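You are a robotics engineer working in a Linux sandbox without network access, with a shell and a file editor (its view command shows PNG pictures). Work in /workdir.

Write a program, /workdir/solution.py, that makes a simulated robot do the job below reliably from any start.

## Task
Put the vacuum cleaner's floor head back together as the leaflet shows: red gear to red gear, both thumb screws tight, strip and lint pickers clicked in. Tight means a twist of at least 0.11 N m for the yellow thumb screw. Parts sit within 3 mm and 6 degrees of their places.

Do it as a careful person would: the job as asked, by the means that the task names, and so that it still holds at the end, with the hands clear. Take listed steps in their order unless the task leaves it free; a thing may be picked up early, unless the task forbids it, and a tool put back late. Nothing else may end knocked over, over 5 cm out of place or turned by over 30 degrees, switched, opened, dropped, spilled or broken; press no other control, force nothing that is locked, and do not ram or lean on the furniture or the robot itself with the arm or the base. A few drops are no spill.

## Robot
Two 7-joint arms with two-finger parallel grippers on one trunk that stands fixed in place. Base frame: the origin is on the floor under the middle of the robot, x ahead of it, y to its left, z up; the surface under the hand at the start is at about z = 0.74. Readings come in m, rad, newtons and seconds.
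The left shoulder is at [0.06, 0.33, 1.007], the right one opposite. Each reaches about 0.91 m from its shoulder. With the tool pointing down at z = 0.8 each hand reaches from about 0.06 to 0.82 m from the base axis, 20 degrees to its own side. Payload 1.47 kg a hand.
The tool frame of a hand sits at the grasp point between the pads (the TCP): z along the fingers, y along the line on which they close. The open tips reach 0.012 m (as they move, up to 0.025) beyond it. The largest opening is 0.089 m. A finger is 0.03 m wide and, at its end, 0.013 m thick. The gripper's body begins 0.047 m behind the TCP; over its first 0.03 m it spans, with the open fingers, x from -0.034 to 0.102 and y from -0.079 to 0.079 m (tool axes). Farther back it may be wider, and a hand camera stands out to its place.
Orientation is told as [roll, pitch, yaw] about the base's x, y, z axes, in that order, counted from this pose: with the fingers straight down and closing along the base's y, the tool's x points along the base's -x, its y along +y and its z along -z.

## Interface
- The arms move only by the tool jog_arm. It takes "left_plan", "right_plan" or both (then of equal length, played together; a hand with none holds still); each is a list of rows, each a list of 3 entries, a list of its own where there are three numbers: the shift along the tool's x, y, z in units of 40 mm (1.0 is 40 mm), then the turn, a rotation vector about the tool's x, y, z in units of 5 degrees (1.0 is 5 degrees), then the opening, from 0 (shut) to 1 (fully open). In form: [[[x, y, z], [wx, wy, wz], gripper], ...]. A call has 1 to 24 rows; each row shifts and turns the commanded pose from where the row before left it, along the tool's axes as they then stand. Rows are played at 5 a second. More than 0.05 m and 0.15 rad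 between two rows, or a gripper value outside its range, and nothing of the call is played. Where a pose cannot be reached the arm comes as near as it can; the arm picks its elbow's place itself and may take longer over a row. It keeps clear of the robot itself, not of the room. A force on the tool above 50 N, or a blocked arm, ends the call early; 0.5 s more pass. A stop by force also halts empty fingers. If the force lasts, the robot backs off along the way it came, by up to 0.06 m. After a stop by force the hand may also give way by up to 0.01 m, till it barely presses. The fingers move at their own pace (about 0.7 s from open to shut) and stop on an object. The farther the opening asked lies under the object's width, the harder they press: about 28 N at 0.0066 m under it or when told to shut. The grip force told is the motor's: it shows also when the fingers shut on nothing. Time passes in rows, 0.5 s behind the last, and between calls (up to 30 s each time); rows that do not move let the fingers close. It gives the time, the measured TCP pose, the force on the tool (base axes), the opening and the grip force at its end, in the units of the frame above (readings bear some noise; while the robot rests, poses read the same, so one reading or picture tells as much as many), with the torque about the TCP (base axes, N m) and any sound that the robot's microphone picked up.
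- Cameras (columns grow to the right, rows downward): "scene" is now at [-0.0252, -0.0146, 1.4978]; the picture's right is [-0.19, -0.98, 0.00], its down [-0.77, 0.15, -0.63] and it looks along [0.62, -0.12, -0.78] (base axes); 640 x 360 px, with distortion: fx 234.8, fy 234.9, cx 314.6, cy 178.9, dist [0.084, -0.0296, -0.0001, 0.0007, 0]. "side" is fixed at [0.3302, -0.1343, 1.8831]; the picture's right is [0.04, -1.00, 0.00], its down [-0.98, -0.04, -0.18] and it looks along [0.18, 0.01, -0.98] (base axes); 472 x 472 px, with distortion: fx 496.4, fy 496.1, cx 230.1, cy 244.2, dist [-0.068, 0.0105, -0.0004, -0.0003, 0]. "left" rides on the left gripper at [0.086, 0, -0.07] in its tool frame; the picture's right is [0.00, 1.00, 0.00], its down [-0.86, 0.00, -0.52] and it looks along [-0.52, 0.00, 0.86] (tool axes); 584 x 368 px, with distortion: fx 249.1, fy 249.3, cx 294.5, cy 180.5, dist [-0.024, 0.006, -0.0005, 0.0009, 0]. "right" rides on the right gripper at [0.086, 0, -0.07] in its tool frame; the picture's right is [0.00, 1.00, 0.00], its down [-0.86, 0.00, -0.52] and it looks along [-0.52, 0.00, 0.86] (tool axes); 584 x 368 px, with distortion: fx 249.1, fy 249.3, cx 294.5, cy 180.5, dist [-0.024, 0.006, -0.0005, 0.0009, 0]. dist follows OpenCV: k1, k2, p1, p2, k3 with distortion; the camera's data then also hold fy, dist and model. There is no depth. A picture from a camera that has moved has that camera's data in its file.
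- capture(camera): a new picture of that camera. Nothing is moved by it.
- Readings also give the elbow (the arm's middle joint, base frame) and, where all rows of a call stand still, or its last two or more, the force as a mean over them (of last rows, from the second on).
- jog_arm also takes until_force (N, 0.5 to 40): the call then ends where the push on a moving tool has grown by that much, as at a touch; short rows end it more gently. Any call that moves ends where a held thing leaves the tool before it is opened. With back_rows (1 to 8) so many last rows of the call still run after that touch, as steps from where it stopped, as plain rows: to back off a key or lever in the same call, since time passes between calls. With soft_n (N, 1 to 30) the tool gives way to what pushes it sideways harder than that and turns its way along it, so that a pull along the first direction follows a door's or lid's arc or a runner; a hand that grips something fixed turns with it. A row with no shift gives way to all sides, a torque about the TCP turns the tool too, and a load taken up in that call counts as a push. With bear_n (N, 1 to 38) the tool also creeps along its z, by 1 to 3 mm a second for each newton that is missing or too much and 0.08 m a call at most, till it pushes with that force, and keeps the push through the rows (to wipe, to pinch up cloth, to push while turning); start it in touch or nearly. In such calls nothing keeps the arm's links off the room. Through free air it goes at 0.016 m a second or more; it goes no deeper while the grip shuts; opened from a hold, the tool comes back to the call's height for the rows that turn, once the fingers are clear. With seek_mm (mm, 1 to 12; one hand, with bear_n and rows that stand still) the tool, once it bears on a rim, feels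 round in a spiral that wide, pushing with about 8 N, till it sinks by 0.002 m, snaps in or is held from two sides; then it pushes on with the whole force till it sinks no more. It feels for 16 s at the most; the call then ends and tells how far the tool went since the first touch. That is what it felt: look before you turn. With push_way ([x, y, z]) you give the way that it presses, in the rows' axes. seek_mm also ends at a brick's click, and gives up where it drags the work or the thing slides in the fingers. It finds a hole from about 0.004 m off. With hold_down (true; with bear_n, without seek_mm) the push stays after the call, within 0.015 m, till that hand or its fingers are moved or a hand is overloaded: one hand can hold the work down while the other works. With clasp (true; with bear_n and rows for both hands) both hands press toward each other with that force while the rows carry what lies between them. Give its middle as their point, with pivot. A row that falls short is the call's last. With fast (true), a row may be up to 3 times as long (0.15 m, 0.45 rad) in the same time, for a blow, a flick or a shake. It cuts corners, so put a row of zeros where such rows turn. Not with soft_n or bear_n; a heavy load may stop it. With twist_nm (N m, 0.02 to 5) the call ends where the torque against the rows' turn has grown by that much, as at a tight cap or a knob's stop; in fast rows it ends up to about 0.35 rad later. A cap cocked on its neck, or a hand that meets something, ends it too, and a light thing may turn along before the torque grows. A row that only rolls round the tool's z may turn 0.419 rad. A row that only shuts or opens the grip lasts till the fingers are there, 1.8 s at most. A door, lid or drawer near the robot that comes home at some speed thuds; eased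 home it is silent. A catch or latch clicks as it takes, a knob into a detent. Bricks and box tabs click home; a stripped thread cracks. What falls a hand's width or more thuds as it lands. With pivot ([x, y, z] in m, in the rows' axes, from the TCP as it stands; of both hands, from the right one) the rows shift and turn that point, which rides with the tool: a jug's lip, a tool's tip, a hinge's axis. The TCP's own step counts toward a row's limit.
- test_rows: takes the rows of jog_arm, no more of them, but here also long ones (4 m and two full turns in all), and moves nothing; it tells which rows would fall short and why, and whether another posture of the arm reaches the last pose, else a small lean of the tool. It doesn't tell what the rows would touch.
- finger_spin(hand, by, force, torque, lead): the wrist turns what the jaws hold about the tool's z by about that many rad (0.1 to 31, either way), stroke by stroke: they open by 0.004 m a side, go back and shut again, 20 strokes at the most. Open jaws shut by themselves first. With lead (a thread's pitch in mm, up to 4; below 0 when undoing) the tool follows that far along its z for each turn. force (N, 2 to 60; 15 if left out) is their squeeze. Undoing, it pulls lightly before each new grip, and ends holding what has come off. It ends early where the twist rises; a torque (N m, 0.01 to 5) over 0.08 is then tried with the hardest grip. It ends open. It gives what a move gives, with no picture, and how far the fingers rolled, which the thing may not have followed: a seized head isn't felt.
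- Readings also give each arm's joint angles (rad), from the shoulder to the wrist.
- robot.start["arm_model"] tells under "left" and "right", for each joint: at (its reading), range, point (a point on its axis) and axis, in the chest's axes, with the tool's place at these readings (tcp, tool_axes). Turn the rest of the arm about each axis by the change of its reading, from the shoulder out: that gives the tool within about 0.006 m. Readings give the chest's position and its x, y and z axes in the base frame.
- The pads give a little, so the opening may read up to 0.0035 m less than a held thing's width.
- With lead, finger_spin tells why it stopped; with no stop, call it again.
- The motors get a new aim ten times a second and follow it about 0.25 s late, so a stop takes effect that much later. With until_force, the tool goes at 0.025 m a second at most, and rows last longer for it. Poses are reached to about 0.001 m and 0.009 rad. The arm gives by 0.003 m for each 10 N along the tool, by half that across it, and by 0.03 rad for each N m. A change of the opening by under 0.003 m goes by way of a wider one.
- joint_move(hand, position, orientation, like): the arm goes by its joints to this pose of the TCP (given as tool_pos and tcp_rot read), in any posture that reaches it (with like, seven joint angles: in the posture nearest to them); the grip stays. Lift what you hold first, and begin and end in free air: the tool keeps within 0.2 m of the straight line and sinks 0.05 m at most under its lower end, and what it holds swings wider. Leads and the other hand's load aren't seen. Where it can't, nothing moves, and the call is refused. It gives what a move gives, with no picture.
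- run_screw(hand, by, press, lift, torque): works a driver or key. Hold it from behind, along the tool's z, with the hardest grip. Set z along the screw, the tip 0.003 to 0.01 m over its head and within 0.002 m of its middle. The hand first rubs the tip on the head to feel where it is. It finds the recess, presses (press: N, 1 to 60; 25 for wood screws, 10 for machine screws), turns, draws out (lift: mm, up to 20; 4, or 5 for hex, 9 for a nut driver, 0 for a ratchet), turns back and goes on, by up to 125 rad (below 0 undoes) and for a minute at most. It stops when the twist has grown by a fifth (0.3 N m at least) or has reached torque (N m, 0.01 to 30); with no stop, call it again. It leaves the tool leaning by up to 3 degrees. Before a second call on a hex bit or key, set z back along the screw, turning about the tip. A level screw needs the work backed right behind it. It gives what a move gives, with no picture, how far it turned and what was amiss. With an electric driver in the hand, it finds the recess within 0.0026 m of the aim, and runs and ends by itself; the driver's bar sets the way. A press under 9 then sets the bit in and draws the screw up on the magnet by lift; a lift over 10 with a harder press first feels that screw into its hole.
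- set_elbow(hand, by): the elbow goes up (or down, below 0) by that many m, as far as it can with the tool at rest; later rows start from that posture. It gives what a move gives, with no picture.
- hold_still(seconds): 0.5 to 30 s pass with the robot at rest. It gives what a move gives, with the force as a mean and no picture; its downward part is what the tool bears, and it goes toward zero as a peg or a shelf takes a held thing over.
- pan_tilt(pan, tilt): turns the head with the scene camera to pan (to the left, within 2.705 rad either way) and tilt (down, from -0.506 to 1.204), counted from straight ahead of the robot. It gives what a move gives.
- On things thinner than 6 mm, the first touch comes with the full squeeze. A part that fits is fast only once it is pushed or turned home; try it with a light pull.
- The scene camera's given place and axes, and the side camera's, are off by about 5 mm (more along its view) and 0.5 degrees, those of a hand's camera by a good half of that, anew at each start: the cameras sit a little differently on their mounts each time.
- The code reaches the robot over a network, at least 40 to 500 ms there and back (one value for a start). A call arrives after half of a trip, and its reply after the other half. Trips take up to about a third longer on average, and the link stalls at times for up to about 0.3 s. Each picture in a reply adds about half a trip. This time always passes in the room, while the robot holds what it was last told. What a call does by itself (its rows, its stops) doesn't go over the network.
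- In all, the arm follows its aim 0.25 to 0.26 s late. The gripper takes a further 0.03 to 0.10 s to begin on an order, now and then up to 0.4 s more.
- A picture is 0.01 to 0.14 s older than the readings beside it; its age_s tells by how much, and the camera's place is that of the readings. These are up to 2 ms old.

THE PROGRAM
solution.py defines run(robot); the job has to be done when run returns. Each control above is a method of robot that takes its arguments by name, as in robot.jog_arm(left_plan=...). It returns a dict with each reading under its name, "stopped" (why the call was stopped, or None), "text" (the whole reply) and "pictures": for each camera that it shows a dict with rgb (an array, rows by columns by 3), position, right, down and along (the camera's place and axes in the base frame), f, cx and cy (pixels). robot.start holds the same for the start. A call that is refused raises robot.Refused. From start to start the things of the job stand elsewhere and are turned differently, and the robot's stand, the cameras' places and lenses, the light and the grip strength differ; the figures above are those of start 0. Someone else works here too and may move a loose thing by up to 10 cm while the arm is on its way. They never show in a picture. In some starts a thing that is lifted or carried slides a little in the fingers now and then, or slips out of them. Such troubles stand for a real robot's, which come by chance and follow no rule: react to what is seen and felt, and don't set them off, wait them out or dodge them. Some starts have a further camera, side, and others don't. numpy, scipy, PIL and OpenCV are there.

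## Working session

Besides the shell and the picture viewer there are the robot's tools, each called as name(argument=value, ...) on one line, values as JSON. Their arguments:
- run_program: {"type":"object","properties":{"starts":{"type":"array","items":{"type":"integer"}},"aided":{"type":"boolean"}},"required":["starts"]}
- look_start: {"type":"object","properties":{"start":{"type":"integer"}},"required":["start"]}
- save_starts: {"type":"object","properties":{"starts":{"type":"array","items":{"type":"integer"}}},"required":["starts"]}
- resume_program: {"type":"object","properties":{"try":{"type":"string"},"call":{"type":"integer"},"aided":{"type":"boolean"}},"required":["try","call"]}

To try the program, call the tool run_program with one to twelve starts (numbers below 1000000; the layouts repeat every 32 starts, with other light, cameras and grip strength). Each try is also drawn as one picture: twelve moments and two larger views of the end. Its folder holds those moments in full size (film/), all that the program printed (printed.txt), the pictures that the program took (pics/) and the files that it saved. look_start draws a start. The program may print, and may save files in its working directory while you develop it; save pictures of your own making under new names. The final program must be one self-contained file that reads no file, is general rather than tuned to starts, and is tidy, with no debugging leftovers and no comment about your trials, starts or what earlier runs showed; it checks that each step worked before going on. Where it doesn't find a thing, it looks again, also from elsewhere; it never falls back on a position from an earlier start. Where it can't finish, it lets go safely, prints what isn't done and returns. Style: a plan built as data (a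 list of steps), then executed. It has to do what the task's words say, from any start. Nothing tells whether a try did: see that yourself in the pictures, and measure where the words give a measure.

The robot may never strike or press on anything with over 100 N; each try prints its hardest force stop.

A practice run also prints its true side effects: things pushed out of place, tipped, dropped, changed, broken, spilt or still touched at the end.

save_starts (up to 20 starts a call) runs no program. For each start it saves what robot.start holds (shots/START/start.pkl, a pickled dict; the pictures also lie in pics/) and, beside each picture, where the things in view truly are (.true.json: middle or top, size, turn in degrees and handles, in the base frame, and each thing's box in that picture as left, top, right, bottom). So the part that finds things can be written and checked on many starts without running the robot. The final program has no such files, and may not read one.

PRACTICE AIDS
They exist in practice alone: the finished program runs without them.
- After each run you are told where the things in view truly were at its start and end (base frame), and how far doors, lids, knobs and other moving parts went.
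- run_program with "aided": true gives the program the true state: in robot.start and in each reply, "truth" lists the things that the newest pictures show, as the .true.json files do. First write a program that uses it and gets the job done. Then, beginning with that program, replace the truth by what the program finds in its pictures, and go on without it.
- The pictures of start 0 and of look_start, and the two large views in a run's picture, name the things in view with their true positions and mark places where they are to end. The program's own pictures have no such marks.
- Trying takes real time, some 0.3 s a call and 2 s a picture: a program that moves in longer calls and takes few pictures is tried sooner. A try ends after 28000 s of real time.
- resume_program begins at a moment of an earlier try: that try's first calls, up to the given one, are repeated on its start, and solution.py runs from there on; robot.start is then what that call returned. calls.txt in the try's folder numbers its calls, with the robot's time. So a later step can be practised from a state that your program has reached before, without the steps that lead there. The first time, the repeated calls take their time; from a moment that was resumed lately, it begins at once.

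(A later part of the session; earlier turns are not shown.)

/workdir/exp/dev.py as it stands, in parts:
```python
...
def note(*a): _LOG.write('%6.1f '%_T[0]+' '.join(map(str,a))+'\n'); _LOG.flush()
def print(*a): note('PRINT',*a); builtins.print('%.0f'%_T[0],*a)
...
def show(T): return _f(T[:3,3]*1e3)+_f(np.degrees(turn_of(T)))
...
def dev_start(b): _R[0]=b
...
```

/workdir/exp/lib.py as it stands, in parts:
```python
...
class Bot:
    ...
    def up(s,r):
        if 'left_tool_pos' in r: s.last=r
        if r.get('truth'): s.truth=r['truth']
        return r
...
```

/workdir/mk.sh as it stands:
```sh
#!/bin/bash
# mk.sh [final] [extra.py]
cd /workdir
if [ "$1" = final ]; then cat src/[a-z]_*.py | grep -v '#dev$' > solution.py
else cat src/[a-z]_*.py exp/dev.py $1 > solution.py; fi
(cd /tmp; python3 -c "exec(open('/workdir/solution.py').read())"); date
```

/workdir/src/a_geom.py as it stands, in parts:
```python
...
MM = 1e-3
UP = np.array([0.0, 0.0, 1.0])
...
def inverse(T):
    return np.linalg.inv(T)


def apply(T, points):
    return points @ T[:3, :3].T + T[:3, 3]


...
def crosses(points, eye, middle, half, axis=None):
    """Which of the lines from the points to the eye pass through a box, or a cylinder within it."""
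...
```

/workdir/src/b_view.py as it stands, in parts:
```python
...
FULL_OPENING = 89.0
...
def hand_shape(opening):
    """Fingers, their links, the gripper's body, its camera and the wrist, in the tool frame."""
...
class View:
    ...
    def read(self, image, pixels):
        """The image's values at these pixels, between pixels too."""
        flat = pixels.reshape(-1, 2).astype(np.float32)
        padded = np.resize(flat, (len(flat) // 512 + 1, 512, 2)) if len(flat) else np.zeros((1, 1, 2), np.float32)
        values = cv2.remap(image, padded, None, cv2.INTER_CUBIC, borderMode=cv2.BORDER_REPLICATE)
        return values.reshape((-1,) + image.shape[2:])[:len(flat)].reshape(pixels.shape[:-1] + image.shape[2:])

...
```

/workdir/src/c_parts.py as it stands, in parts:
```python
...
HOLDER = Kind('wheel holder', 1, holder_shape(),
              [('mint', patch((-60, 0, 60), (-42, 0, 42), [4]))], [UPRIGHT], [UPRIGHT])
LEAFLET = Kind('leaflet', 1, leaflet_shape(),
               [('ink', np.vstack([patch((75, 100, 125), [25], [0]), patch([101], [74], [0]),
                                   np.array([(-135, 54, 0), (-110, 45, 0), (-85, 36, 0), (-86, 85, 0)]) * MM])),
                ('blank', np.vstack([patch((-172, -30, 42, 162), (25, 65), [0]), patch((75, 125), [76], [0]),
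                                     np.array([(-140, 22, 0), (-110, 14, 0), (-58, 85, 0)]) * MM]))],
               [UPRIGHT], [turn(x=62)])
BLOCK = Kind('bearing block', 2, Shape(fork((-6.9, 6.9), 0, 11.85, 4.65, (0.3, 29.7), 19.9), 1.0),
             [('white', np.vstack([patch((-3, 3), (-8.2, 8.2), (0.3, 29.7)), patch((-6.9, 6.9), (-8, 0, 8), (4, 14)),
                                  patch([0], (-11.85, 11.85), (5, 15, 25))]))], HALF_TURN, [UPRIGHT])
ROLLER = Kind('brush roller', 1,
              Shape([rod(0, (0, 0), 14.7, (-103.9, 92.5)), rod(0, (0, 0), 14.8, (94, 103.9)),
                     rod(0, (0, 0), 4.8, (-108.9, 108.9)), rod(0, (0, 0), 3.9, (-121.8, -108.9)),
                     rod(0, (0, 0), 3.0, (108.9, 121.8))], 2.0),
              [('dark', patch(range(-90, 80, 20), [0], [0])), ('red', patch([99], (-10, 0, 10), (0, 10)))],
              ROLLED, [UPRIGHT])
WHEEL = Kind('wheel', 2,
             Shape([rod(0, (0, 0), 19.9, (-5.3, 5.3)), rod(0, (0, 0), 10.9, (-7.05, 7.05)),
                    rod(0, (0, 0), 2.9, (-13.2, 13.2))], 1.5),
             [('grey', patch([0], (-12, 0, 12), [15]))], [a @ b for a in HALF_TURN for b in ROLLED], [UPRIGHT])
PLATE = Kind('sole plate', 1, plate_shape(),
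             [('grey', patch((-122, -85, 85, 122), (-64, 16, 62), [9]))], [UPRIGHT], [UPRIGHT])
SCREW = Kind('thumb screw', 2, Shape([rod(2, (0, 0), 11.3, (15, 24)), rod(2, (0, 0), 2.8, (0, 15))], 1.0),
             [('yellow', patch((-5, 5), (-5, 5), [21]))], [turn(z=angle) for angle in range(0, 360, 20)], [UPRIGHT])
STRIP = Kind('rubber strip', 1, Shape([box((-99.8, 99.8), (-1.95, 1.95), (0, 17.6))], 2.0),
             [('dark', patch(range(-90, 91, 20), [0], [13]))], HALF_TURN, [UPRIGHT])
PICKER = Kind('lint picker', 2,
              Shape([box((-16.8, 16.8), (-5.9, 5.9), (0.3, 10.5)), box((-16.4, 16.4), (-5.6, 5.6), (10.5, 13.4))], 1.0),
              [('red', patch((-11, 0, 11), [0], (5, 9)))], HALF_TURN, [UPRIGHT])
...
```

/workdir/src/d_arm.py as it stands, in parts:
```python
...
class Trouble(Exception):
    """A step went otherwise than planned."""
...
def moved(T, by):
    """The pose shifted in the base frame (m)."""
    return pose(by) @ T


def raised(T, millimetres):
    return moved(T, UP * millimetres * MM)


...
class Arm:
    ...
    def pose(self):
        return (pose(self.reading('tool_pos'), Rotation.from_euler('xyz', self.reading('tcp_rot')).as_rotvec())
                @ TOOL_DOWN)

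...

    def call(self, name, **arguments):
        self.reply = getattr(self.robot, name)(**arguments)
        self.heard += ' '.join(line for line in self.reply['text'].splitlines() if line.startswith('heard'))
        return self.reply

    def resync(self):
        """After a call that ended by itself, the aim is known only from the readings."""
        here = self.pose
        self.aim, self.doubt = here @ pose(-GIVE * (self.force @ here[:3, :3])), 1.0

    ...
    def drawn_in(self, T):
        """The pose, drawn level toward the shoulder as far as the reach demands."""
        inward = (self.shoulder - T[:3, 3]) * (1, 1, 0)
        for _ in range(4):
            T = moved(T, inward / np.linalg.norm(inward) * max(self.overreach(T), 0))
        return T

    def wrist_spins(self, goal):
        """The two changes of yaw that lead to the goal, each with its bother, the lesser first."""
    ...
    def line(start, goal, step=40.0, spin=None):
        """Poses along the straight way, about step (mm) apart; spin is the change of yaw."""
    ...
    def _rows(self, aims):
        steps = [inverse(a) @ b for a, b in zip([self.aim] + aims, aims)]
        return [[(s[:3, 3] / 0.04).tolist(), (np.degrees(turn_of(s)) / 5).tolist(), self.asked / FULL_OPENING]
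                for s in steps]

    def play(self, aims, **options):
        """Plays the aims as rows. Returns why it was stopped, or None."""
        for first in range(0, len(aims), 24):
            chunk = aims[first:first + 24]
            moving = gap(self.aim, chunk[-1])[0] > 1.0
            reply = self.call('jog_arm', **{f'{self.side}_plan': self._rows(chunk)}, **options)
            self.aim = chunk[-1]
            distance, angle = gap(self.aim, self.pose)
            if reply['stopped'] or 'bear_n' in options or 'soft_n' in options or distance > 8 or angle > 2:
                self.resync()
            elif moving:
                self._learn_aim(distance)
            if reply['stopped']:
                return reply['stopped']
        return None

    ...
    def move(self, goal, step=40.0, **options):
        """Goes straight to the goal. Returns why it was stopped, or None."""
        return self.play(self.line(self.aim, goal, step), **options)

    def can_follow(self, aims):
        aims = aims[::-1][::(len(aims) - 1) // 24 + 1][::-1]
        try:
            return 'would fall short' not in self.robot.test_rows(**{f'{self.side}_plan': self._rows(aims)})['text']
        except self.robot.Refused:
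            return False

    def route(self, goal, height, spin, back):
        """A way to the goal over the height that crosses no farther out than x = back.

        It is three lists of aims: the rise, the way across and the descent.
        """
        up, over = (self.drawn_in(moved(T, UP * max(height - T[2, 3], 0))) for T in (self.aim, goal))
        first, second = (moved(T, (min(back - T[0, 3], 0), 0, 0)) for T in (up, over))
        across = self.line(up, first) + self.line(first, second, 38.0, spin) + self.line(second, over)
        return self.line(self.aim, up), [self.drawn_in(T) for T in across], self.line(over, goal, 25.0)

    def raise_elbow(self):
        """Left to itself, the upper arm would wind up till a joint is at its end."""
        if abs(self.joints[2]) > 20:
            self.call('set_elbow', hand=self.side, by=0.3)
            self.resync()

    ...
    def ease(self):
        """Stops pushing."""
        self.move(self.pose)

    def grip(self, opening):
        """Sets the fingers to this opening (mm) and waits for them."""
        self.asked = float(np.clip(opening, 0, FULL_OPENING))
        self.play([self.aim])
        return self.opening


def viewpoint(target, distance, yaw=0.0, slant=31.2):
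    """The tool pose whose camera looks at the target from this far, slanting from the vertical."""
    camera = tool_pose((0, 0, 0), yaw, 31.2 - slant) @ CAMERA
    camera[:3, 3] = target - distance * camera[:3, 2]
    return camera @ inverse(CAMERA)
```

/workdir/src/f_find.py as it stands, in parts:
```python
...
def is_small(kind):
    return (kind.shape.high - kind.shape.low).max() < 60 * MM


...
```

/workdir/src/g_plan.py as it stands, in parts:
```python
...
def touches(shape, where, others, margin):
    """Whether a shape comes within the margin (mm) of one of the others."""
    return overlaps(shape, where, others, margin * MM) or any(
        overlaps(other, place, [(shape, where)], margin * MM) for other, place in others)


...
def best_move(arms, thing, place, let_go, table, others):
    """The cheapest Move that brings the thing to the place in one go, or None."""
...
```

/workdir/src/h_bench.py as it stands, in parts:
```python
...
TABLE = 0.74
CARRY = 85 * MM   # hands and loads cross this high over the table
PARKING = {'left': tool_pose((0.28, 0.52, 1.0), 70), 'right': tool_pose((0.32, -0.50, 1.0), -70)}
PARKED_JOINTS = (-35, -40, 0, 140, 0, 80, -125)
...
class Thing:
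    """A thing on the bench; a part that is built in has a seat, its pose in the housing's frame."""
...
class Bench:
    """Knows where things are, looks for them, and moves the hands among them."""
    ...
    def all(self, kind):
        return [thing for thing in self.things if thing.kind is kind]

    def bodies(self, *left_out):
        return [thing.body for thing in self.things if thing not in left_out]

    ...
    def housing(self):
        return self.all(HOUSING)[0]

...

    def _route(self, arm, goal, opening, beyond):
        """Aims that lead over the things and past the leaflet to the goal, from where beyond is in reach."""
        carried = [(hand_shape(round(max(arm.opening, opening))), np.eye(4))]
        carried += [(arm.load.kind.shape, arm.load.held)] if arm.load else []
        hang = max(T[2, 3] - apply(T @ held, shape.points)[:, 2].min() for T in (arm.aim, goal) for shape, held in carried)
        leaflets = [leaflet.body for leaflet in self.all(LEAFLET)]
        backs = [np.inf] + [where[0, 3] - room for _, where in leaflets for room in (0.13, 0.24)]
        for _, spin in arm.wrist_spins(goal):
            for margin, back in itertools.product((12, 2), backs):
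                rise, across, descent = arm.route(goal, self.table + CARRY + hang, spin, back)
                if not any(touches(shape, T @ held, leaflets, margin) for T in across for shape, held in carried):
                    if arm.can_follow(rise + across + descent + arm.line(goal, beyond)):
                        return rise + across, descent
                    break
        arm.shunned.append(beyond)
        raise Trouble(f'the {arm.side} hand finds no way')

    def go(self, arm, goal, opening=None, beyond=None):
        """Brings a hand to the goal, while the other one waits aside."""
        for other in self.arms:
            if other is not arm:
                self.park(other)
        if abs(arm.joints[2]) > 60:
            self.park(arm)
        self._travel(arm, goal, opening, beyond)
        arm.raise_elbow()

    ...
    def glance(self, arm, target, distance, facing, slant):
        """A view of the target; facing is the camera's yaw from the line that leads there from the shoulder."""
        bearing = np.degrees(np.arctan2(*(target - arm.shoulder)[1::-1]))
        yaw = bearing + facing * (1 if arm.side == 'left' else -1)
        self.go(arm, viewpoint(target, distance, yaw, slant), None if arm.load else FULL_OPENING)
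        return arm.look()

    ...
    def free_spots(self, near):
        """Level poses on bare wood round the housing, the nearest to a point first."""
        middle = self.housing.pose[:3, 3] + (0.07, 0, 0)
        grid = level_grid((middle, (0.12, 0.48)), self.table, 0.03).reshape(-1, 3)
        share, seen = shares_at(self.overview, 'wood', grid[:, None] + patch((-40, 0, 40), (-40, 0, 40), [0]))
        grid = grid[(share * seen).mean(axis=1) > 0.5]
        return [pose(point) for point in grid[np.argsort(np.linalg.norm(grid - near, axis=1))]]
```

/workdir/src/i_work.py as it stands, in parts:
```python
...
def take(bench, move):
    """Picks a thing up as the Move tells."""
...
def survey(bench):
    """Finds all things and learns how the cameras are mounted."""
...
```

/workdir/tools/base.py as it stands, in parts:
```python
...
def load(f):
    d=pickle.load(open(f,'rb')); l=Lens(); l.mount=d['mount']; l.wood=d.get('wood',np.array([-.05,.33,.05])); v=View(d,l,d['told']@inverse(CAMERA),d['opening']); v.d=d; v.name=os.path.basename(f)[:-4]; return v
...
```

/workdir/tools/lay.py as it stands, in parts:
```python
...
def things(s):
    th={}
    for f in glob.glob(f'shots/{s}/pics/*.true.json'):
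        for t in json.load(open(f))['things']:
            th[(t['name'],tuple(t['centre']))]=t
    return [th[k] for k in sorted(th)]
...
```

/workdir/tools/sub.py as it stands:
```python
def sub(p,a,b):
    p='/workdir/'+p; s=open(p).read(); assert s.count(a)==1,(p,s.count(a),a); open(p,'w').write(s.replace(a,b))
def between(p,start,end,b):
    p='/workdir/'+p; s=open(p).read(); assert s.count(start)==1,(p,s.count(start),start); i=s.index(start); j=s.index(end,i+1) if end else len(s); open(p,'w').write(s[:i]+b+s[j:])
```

View /workdir/view/a.png

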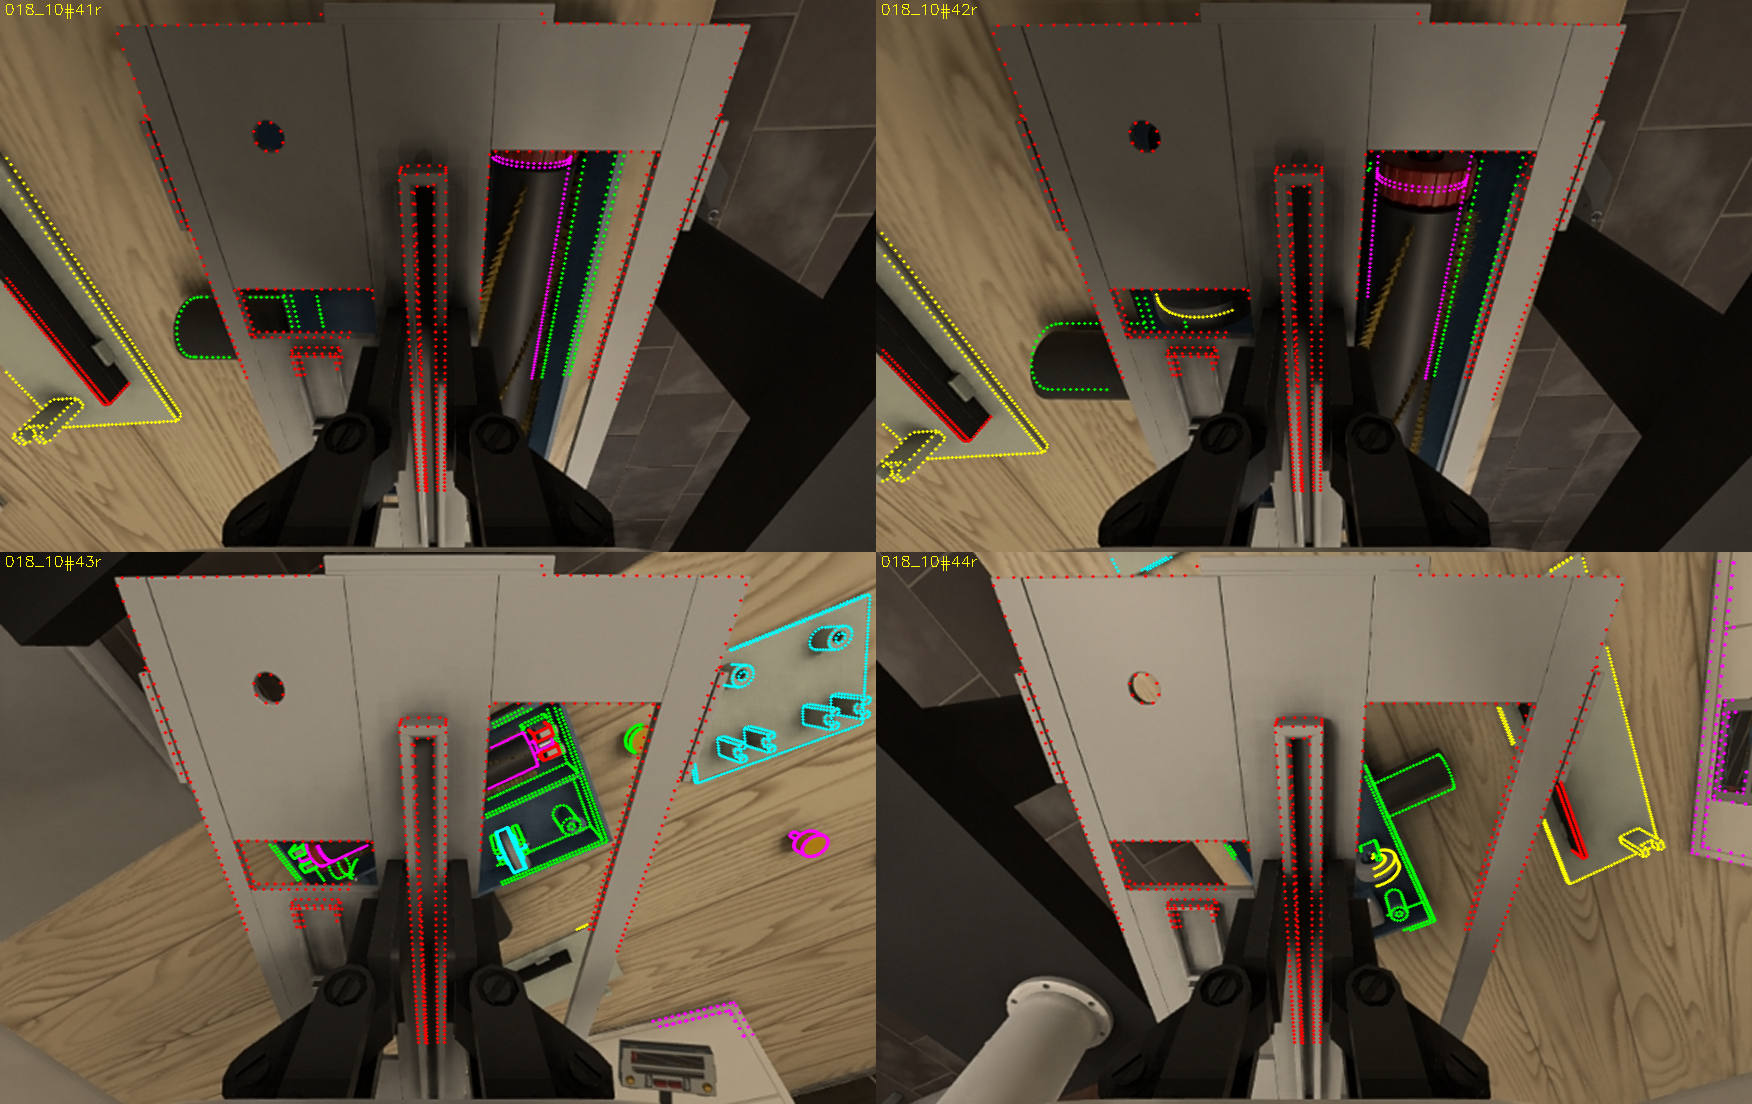

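```bash
cd /workdir
cat > /tmp/e.py <<'EOF'
exec(open('/workdir/tools/sub.py').read())
between('src/d_arm.py','    def route(self, goal','    def raise_elbow','')
sub('src/d_arm.py','''        """Plays the aims as rows. Returns why it was stopped, or None."""
''','''        """Plays the aims as rows. Returns why it was stopped, or None."""
        aims = [T for a, b in zip([self.aim] + aims, aims) for T in self.line(a, b, 48.0)[:-1] + [b]]
''')
between('src/h_bench.py','    def _route(self','    def go(self','''    def clearing(self, aim, carried, least):
        """The lowest height of a tool pose at which the carried shapes pass over the table and its things."""
        points = np.vstack([apply(aim @ held, shape.points[::3]) for shape, held in carried])
        below = np.full(len(points), self.table + least * MM)
        for shape, where in self.bodies(*self.all(LEAFLET)):
            back = inverse(where)
            over = crosses(apply(back, points * (1, 1, 0)), apply(back, where[:3, 3] + 100 * UP),
                           (shape.low + shape.high) / 2, (shape.high - shape.low) / 2 + 15 * MM)
            below[over] = np.maximum(below[over], apply(where, shape.points[::5])[:, 2].max() + HEADROOM * MM)
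        return aim[2, 3] + (below - points[:, 2]).max()

    def _way(self, arm, goal, carried, spin, back):
        """Aims that lead to over the goal, no farther out than x = back, and those that descend to it."""
        step, least = LADEN if arm.load else UNLADEN
        first, second = (moved(T, (min(back - T[0, 3], 0), 0, 0)) for T in (arm.aim, goal))
        aims = ([arm.aim] + arm.line(arm.aim, first, step) + arm.line(first, second, step, spin)
                + arm.line(second, goal, step))
        heights = np.array([max(self.clearing(arm.drawn_in(T), carried, least), min(arm.aim[2, 3], goal[2, 3]))
                            for T in aims])
        heights[[0, -1]] = np.maximum(heights[[0, -1]], (arm.aim[2, 3], goal[2, 3]))
        rows = np.arange(len(aims))
        heights = (heights - 0.7 * step * MM * np.maximum(abs(rows - rows[:, None]) - 1, 0)).max(axis=1)
        aims = [arm.drawn_in(moved(T, UP * (height - T[2, 3]))) for T, height in zip(aims, heights)]
        return arm.line(arm.aim, aims[0], step) + aims[1:], arm.line(aims[-1], goal, 0.7 * step)

    def _route(self, arm, goal, opening, beyond):
        """Aims that lead over the things and past the leaflet to the goal, from where beyond is in reach."""
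        carried = arm.carried(opening)
        leaflets = [leaflet.body for leaflet in self.all(LEAFLET)]
        backs = [np.inf] + [where[0, 3] - room for _, where in leaflets for room in (0.13, 0.24)]
        for _, spin in arm.wrist_spins(goal):
            ways = functools.lru_cache(lambda back: self._way(arm, goal, carried, spin, back))
            for margin, back in itertools.product((12, 2), backs):
                across, descent = ways(back)
                if not any(touches(shape, T @ held, leaflets, margin) for T in across for shape, held in carried):
                    if arm.can_follow(across + descent + arm.line(goal, beyond) + [beyond]):
                        return across, descent
                    break
        arm.shunned.append(beyond)
        raise Trouble(f'the {arm.side} hand finds no way')

''')
sub('src/h_bench.py','''CARRY = 85 * MM   # hands and loads cross this high over the table
''','''LADEN, UNLADEN = (13.0, 25.0), (38.0, 85.0)   # mm to a row, and least height over the table
HEADROOM = 12.0                                # mm over the things
''')
sub('src/d_arm.py','''    def call(self, name''','''    def carried(self, opening=0.0):
        """The hand, opened at least so far, and its load, each with its pose in the tool frame."""
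        hand = hand_shape(round(max(self.opening, opening))), np.eye(4)
        return [hand] + ([(self.load.kind.shape, self.load.held)] if self.load else [])

    def call(self, name''')
EOF
python3 /tmp/e.py; python3 - <<'EOF'
import json
d=json.load(open('/workdir/shots/6/pics/000_scene.true.json'))
print(type(d)); 
for t in (d if isinstance(d,list) else d.get('things',d)): 
    if 'screw' in t['name'] or 'wheel' in t['name']: print(t)
EOF
cat tools/lay.py | head -30; ls exp
```

```text
<class 'dict'>
{'name': 'grey wheel', 'centre': [0.629, 0.105, 0.768], 'size': [0.027, 0.04, 0.04], 'yaw': -90.0, 'tilt': 11, 'foot_top_z': [0.744, 0.791], 'box': [214, 172, 222, 183]}
{'name': 'grey wheel', 'centre': [0.629, 0.035, 0.768], 'size': [0.027, 0.04, 0.04], 'yaw': -90.0, 'tilt': 11, 'foot_top_z': [0.744, 0.791], 'box': [235, 166, 243, 178]}
{'name': 'yellow thumb screw', 'centre': [0.56, 0.033, 0.759], 'size': [0.022, 0.022, 0.025], 'yaw': 126.0, 'tilt': 4, 'foot_top_z': [0.746, 0.773], 'box': [239, 184, 246, 191]}
{'name': 'yellow thumb screw', 'centre': [0.482, 0.084, 0.752], 'size': [0.022, 0.022, 0.025], 'yaw': -85.0, 'tilt': 0, 'foot_top_z': [0.74, 0.765], 'box': [227, 208, 235, 216]}
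{'name': 'wheel holder', 'centre': [0.605, 0.07, 0.755], 'size': [0.14, 0.104, 0.031], 'yaw': -90.0, 'tilt': 0, 'foot_top_z': [0.74, 0.771], 'box': [209, 168, 254, 202]}
import json,glob,sys,pickle
def things(s):
    th={}
    for f in glob.glob(f'shots/{s}/pics/*.true.json'):
        for t in json.load(open(f))['things']:
            th[(t['name'],tuple(t['centre']))]=t
    return [th[k] for k in sorted(th)]
if __name__=='__main__':
  ab={'brush roller':'R','grey wheel':'W','leaflet':'L','red lint picker':'P','roller stand':'St','rubber strip':'Sr','sole plate':'So','vacuum head housing':'H','wheel holder':'Wh','white bearing block':'B','yellow thumb screw':'Y'}
  for s in range(32):
    out=[]
    for t in things(s):
        a=ab.get(t['name'],t['name'])
        if a in('W','Sr'): 
            if a=='W' and t['tilt']==11: continue
            if a=='Sr' and t['tilt']==0 and t['centre'][2]==0.754: continue
        c=t['centre']
        e=''
        if t['tilt'] not in (0,) and not(a=='R' and t['tilt']==7): e=f"!t{t['tilt']}"
        if a in 'PBY' and t['foot_top_z'][0]>0.741: e+=f"!z{t['foot_top_z'][0]}"
        out.append(f"{a}({c[0]*1000:.0f},{c[1]*1000:.0f}"+(f",{t['yaw']:.0f}" if a not in 'Y' else '')+f"){e}")
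    print(s,'side' if glob.glob(f'shots/{s}/pics/*side.png') else 'NOSIDE',' '.join(out))
dev.py
e1.py
e2.py
e3.py
e4.py
e5.py
e6.py
e7.py
e8.py
e9.py
lib.py
p1.py
p2.py
res30.txt
s30.txt
x.py
```

```bash
cd /workdir; cat > /tmp/e.py <<'EOF'
exec(open('/workdir/tools/sub.py').read())
sub('src/h_bench.py','''        self.go(arm, viewpoint(target, distance, yaw, slant), None if arm.load else FULL_OPENING)
''','''        goal = arm.drawn_in(viewpoint(target, distance, yaw, slant))
        goal[2, 3] = max(goal[2, 3], self.clearing(goal, arm.carried(FULL_OPENING), 55))
        self.go(arm, goal, FULL_OPENING)
''')
EOF
python3 /tmp/e.py
cat > exp/e10.py <<'EOF'

def run(robot):
    b=Bench(robot); dev_start(b)
    rng=np.random.default_rng(int(robot.start['left_tool_pos'][0]*1e5))
    survey(b)
    names={'brush roller':'brush roller','wheel':'grey wheel','lint picker':'red lint picker','rubber strip':'rubber strip','sole plate':'sole plate','bearing block':'white bearing block','thumb screw':'yellow thumb screw'}
    parts=[t for k in (WHEEL,BLOCK,SCREW,PICKER,STRIP,ROLLER,PLATE) for t in b.all(k)]
    for n,t in enumerate(parts):
        try:
            k=t.kind
            mv=best_move(b.arms,t,raised(t.pose,0),0,b.table,b.bodies(t))
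            if not mv: note('no move',k.name); continue
            arm=mv.arm
            take(b,mv)
            u=rng.random()
            if u<0.4 or (k is PLATE and u<0.6): p=apply(b.housing.pose,np.array([rng.uniform(-.12,.12),rng.uniform(-.06,.06),0])); wh='housing'
            elif u<0.55: p=apply(b.all(HOLDER)[0].pose,np.array([rng.uniform(-.06,.06),rng.uniform(-.05,.05),0])); wh='holder'
            else:
                p=b.free_spots(arm.pose[:3,3])[rng.integers(4,20)][:3,3]; wh='table'
            here=arm.pose@arm.load.held
            d=(p-here[:3,3])*(1,1,0); d=d/np.linalg.norm(d)
            goal=moved(arm.aim,(p-here[:3,3])*(1,1,0)+0.03*d); goal=arm.drawn_in(goal)
            goal[2,3]=b.clearing(goal,arm.carried(),25)
            over,desc=b._route(arm,goal,0,goal)
            arm.play(over[:-5]); 
            rows=arm._rows(over[-5:])
            for r in rows[1:]: r[2]=(arm.load.width+8)/89
            arm.asked=arm.load.width+8
            arm.call('jog_arm',**{arm.side+'_plan':rows}); arm.resync()
            note('LETGO',k.name,wh,show(arm.pose@arm.load.held)); arm.load=None
            arm.move(raised(arm.aim,40),20)
            p=np.array([p[0],p[1],.74])
            def where(view):
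                tr=[x for x in (_LAST[0].get('truth') or []) if x['name']==names[k.name] and all(np.linalg.norm(np.array(x['centre'][:2])-o.pose[:2,3])>0.012 for o in b.all(k))]
                return min(tr,key=lambda x:np.linalg.norm(np.array(x['centre'])-p)) if tr else None
            tr=where(b.glance(arm,p,0.28 if is_small(k) else 0.38,35,15))
            note('FAR',len(_LOOKS)-1,k.name,tr)
            if not tr: continue
            c=np.array(tr['centre']); ids=[]
            arm=min(b.arms,key=lambda a:np.linalg.norm((c-a.shoulder)[:2])-(0.1 if a is arm else 0))
            aimed=c+rng.normal(0,.006,3)
            for facing,slant in ((30,28),(130,20),(280,25),(80,30),(330,30),(190,10)):
                try: v=b.glance(arm,aimed,0.16 if is_small(k) else 0.28,facing,slant)
                except Trouble as e: continue
                ids.append(len(_LOOKS)-1); tr=where(v) or tr
                if len(ids)==3: break
            note('CLOSE',repr((k.name,wh,ids,aimed.round(4).tolist(),tr)))
        except Trouble as e:
            print(k.name,e)
            for a in b.arms:
                a.resync(); a.grip(40); a.load=None
EOF
./mk.sh exp/e10.py
```

```text
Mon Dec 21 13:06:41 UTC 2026
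```

run_program(starts=[14,15,17,21], aided=true)

```text
start 14: the program ran to its end; ended at 720 s after 528 calls; force stops 0; side effects: none; picture: runs/019_start14/film.png
truly, at the start (base frame, m): vacuum head housing middle [0.571, -0.115, 0.757], turned -90.0 degrees; brush roller middle [0.764, -0.089, 0.77], turned -90.0 degrees; sole plate middle [0.571, -0.48, 0.749], turned 75.0 degrees; white bearing block middle [0.434, 0.002, 0.755], turned 170.0 degrees; grey wheel middle [0.573, 0.173, 0.768], turned -66.0 degrees; white bearing block middle [0.51, 0.301, 0.755], turned -74.0 degrees; grey wheel middle [0.602, 0.11, 0.768], turned -66.0 degrees; rubber strip middle [0.712, -0.09, 0.754], turned -90.0 degrees; yellow thumb screw middle [0.745, 0.101, 0.752], turned 156.0 degrees; red lint picker middle [0.456, 0.138, 0.747], turned 168.0 degrees; yellow thumb screw middle [0.507, 0.251, 0.752], turned 54.0 degrees; red lint picker middle [0.672, 0.242, 0.747], turned -122.0 degrees; wheel holder middle [0.566, 0.132, 0.755], turned -66.0 degrees; roller stand middle [0.742, -0.089, 0.756], turned -90.0 degrees
truly, at the end (base frame, m): vacuum head housing middle [0.571, -0.115, 0.757], turned -90.0 degrees; brush roller middle [0.506, -0.075, 0.774], turned -91.0 degrees; sole plate middle [0.585, -0.132, 0.78], turned 75.0 degrees; white bearing block middle [0.581, -0.201, 0.759], turned 171.0 degrees; grey wheel middle [0.611, 0.193, 0.76], turned -68.0 degrees; white bearing block middle [0.497, 0.327, 0.755], turned -66.0 degrees; grey wheel middle [0.95, 0.502, 0.753], turned -25.0 degrees; rubber strip middle [0.562, -0.141, 0.763], turned -93.0 degrees; yellow thumb screw middle [0.707, 0.175, 0.752], turned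 68.0 degrees; red lint picker middle [0.472, 0.203, 0.747], turned 168.0 degrees; yellow thumb screw middle [0.564, 0.335, 0.749], turned -91.0 degrees; red lint picker middle [0.556, -0.089, 0.75], turned 85.0 degrees; roller stand middle [0.742, -0.089, 0.756], turned -90.0 degrees; wheel holder middle [0.566, 0.131, 0.755], turned -66.0 degrees; leaflet middle [0.952, -0.218, 0.873], turned -93.0 degrees

start 15: the program crashed; ended at 251 s after 132 calls; force stops 0; side effects: none; picture: runs/019_start15/film.png
truly, at the start (base frame, m): vacuum head housing middle [0.462, -0.179, 0.757], turned -89.0 degrees; brush roller middle [0.671, -0.174, 0.77], turned -85.0 degrees; sole plate middle [0.521, -0.536, 0.749], turned -55.0 degrees; white bearing block middle [0.36, 0.04, 0.755], turned -67.0 degrees; grey wheel middle [0.597, 0.112, 0.768], turned -87.0 degrees; white bearing block middle [0.323, -0.181, 0.755], turned -161.0 degrees; grey wheel middle [0.601, 0.042, 0.768], turned -87.0 degrees; rubber strip middle [0.619, -0.179, 0.754], turned -85.0 degrees; yellow thumb screw middle [0.67, 0.043, 0.752], turned -14.0 degrees; red lint picker middle [0.479, 0.131, 0.747], turned -60.0 degrees; yellow thumb screw middle [0.42, 0.005, 0.752], turned 163.0 degrees; red lint picker middle [0.395, 0.19, 0.747], turned 118.0 degrees; wheel holder middle [0.575, 0.076, 0.755], turned -87.0 degrees; roller stand middle [0.649, -0.176, 0.756], turned -85.0 degrees; leaflet middle [0.827, -0.128, 0.873], turned -88.0 degrees
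truly, at the end (base frame, m): vacuum head housing middle [0.462, -0.179, 0.757], turned -89.0 degrees; brush roller middle [0.671, -0.174, 0.77], turned -85.0 degrees; sole plate middle [0.521, -0.536, 0.749], turned -55.0 degrees; white bearing block middle [0.36, 0.04, 0.755], turned -67.0 degrees; grey wheel middle [0.597, 0.112, 0.768], turned -87.0 degrees; white bearing block middle [0.323, -0.181, 0.755], turned -161.0 degrees; grey wheel middle [0.601, 0.042, 0.768], turned -87.0 degrees; rubber strip middle [0.619, -0.179, 0.754], turned -85.0 degrees; yellow thumb screw middle [0.67, 0.043, 0.752], turned -14.0 degrees; red lint picker middle [0.479, 0.131, 0.747], turned -60.0 degrees; yellow thumb screw middle [0.42, 0.005, 0.752], turned 163.0 degrees; red lint picker middle [0.395, 0.19, 0.747], turned 118.0 degrees; roll of bin bags middle [0.949, -0.72, 0.767], turned -98.0 degrees
Traceback (most recent call last):
  File "solution.py", line 1800, in run
    survey(b)
    ~~~~~~^^^
  File "solution.py", line 1616, in survey
    bench.hunt(kind)
    ~~~~~~~~~~^^^^^^
  File "solution.py", line 1356, in hunt
    raise Stuck(f'no {kind.name} is to be found')
<run_path>.Stuck: no wheel is to be found

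start 17: the program ran to its end; ended at 778 s after 540 calls; force stops 0; side effects: none; picture: runs/019_start17/film.png
truly, at the start (base frame, m): vacuum head housing middle [0.488, -0.108, 0.757], turned -98.0 degrees; brush roller middle [0.723, -0.068, 0.77], turned -89.0 degrees; sole plate middle [0.617, -0.454, 0.749], turned -25.0 degrees; white bearing block middle [0.426, 0.238, 0.755], turned 79.0 degrees; grey wheel middle [0.65, 0.211, 0.768], turned -87.0 degrees; white bearing block middle [0.559, 0.321, 0.755], turned -113.0 degrees; grey wheel middle [0.654, 0.141, 0.768], turned -87.0 degrees; rubber strip middle [0.671, -0.069, 0.754], turned -89.0 degrees; yellow thumb screw middle [0.72, 0.223, 0.752], turned -27.0 degrees; red lint picker middle [0.432, 0.101, 0.747], turned 164.0 degrees; yellow thumb screw middle [0.478, 0.11, 0.752], turned 101.0 degrees; red lint picker middle [0.482, 0.264, 0.747], turned -6.0 degrees; wheel holder middle [0.629, 0.175, 0.755], turned -87.0 degrees; roller stand middle [0.701, -0.068, 0.756], turned -89.0 degrees
truly, at the end (base frame, m): vacuum head housing middle [0.488, -0.108, 0.757], turned -98.0 degrees; brush roller middle [0.586, 0.223, 0.774], turned -79.0 degrees; sole plate middle [0.497, -0.129, 0.779], turned -26.0 degrees; white bearing block middle [0.431, -0.005, 0.757], turned 79.0 degrees; grey wheel middle [0.626, 0.264, 0.753], turned -29.0 degrees; white bearing block middle [0.484, -0.048, 0.759], turned -87.0 degrees; grey wheel middle [0.577, 0.06, 0.76], turned -79.0 degrees; rubber strip middle [0.604, -0.073, 0.749], turned -88.0 degrees; yellow thumb screw middle [0.414, -0.089, 0.756], turned -24.0 degrees; red lint picker middle [0.489, 0.13, 0.747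], turned 165.0 degrees; yellow thumb screw middle [0.699, 0.311, 0.751], turned -142.0 degrees; red lint picker middle [0.509, -0.11, 0.75], turned 174.0 degrees; roller stand middle [0.7, -0.068, 0.756], turned -89.0 degrees; leaflet middle [0.882, -0.038, 0.873], turned -94.0 degrees; wheel holder middle [0.628, 0.175, 0.755], turned -87.0 degrees

start 21: the program crashed; ended at 608 s after 474 calls; force stops 0; side effects: vh wheel0 on the floor; picture: runs/019_start21/film.png
truly, at the start (base frame, m): vacuum head housing middle [0.555, -0.15, 0.757], turned -90.0 degrees; brush roller middle [0.761, -0.121, 0.77], turned -92.0 degrees; sole plate middle [0.67, -0.47, 0.749], turned 83.0 degrees; white bearing block middle [0.495, 0.107, 0.755], turned 58.0 degrees; grey wheel middle [0.72, 0.144, 0.768], turned -94.0 degrees; white bearing block middle [0.577, 0.046, 0.755], turned -126.0 degrees; grey wheel middle [0.715, 0.075, 0.768], turned -94.0 degrees; rubber strip middle [0.709, -0.119, 0.754], turned -92.0 degrees; yellow thumb screw middle [0.809, 0.165, 0.752], turned -154.0 degrees; red lint picker middle [0.601, 0.25, 0.747], turned -86.0 degrees; yellow thumb screw middle [0.663, 0.249, 0.752], turned -162.0 degrees; red lint picker middle [0.464, 0.033, 0.747], turned -100.0 degrees; wheel holder middle [0.694, 0.111, 0.755], turned -94.0 degrees
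truly, at the end (base frame, m): vacuum head housing middle [0.555, -0.15, 0.757], turned -90.0 degrees; brush roller middle [0.754, -0.069, 0.777], turned -92.0 degrees; sole plate middle [0.67, -0.47, 0.749], turned 83.0 degrees; white bearing block middle [0.558, -0.06, 0.756], turned 134.0 degrees; grey wheel middle [0.066, 0.302, 0.013], turned -170.0 degrees; white bearing block middle [0.663, 0.095, 0.759], turned -111.0 degrees; grey wheel middle [0.676, -0.113, 0.753], turned -86.0 degrees; rubber strip middle [0.478, -0.249, 0.769], turned -94.0 degrees; yellow thumb screw middle [0.538, -0.11, 0.755], turned -8.0 degrees; red lint picker middle [0.577, 0.262, 0.747], turned -84.0 degrees; yellow thumb screw middle [0.586, -0.03, 0.769], turned -139.0 degrees; red lint picker middle [0.474, -0.086, 0.751], turned -100.0 degrees; roller stand middle [0.739, -0.12, 0.756], turned -92.0 degrees; wheel holder middle [0.693, 0.111, 0.755], turned -94.0 degrees; leaflet middle [0.946, -0.156, 0.873], turned -92.0 degrees
Traceback (most recent call last):
  File "solution.py", line 1824, in run
    arm.call('jog_arm',**{arm.side+'_plan':rows}); arm.resync()
    ~~~~~~~~^^^^^^^^^^^^^^^^^^^^^^^^^^^^^^^^^^^^^
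  File "solution.py", line 582, in call
    self.reply = getattr(self.robot, name)(**arguments)
                 ~~~~~~~~~~~~~~~~~~~~~~~~~^^^^^^^^^^^^^
  File "solution.py", line 1775, in g
    r=f(**a); _T[0]=r.get('t',_T[0]) or _T[0]
Refused: row 1 steps farther than a row can; nothing moved
```

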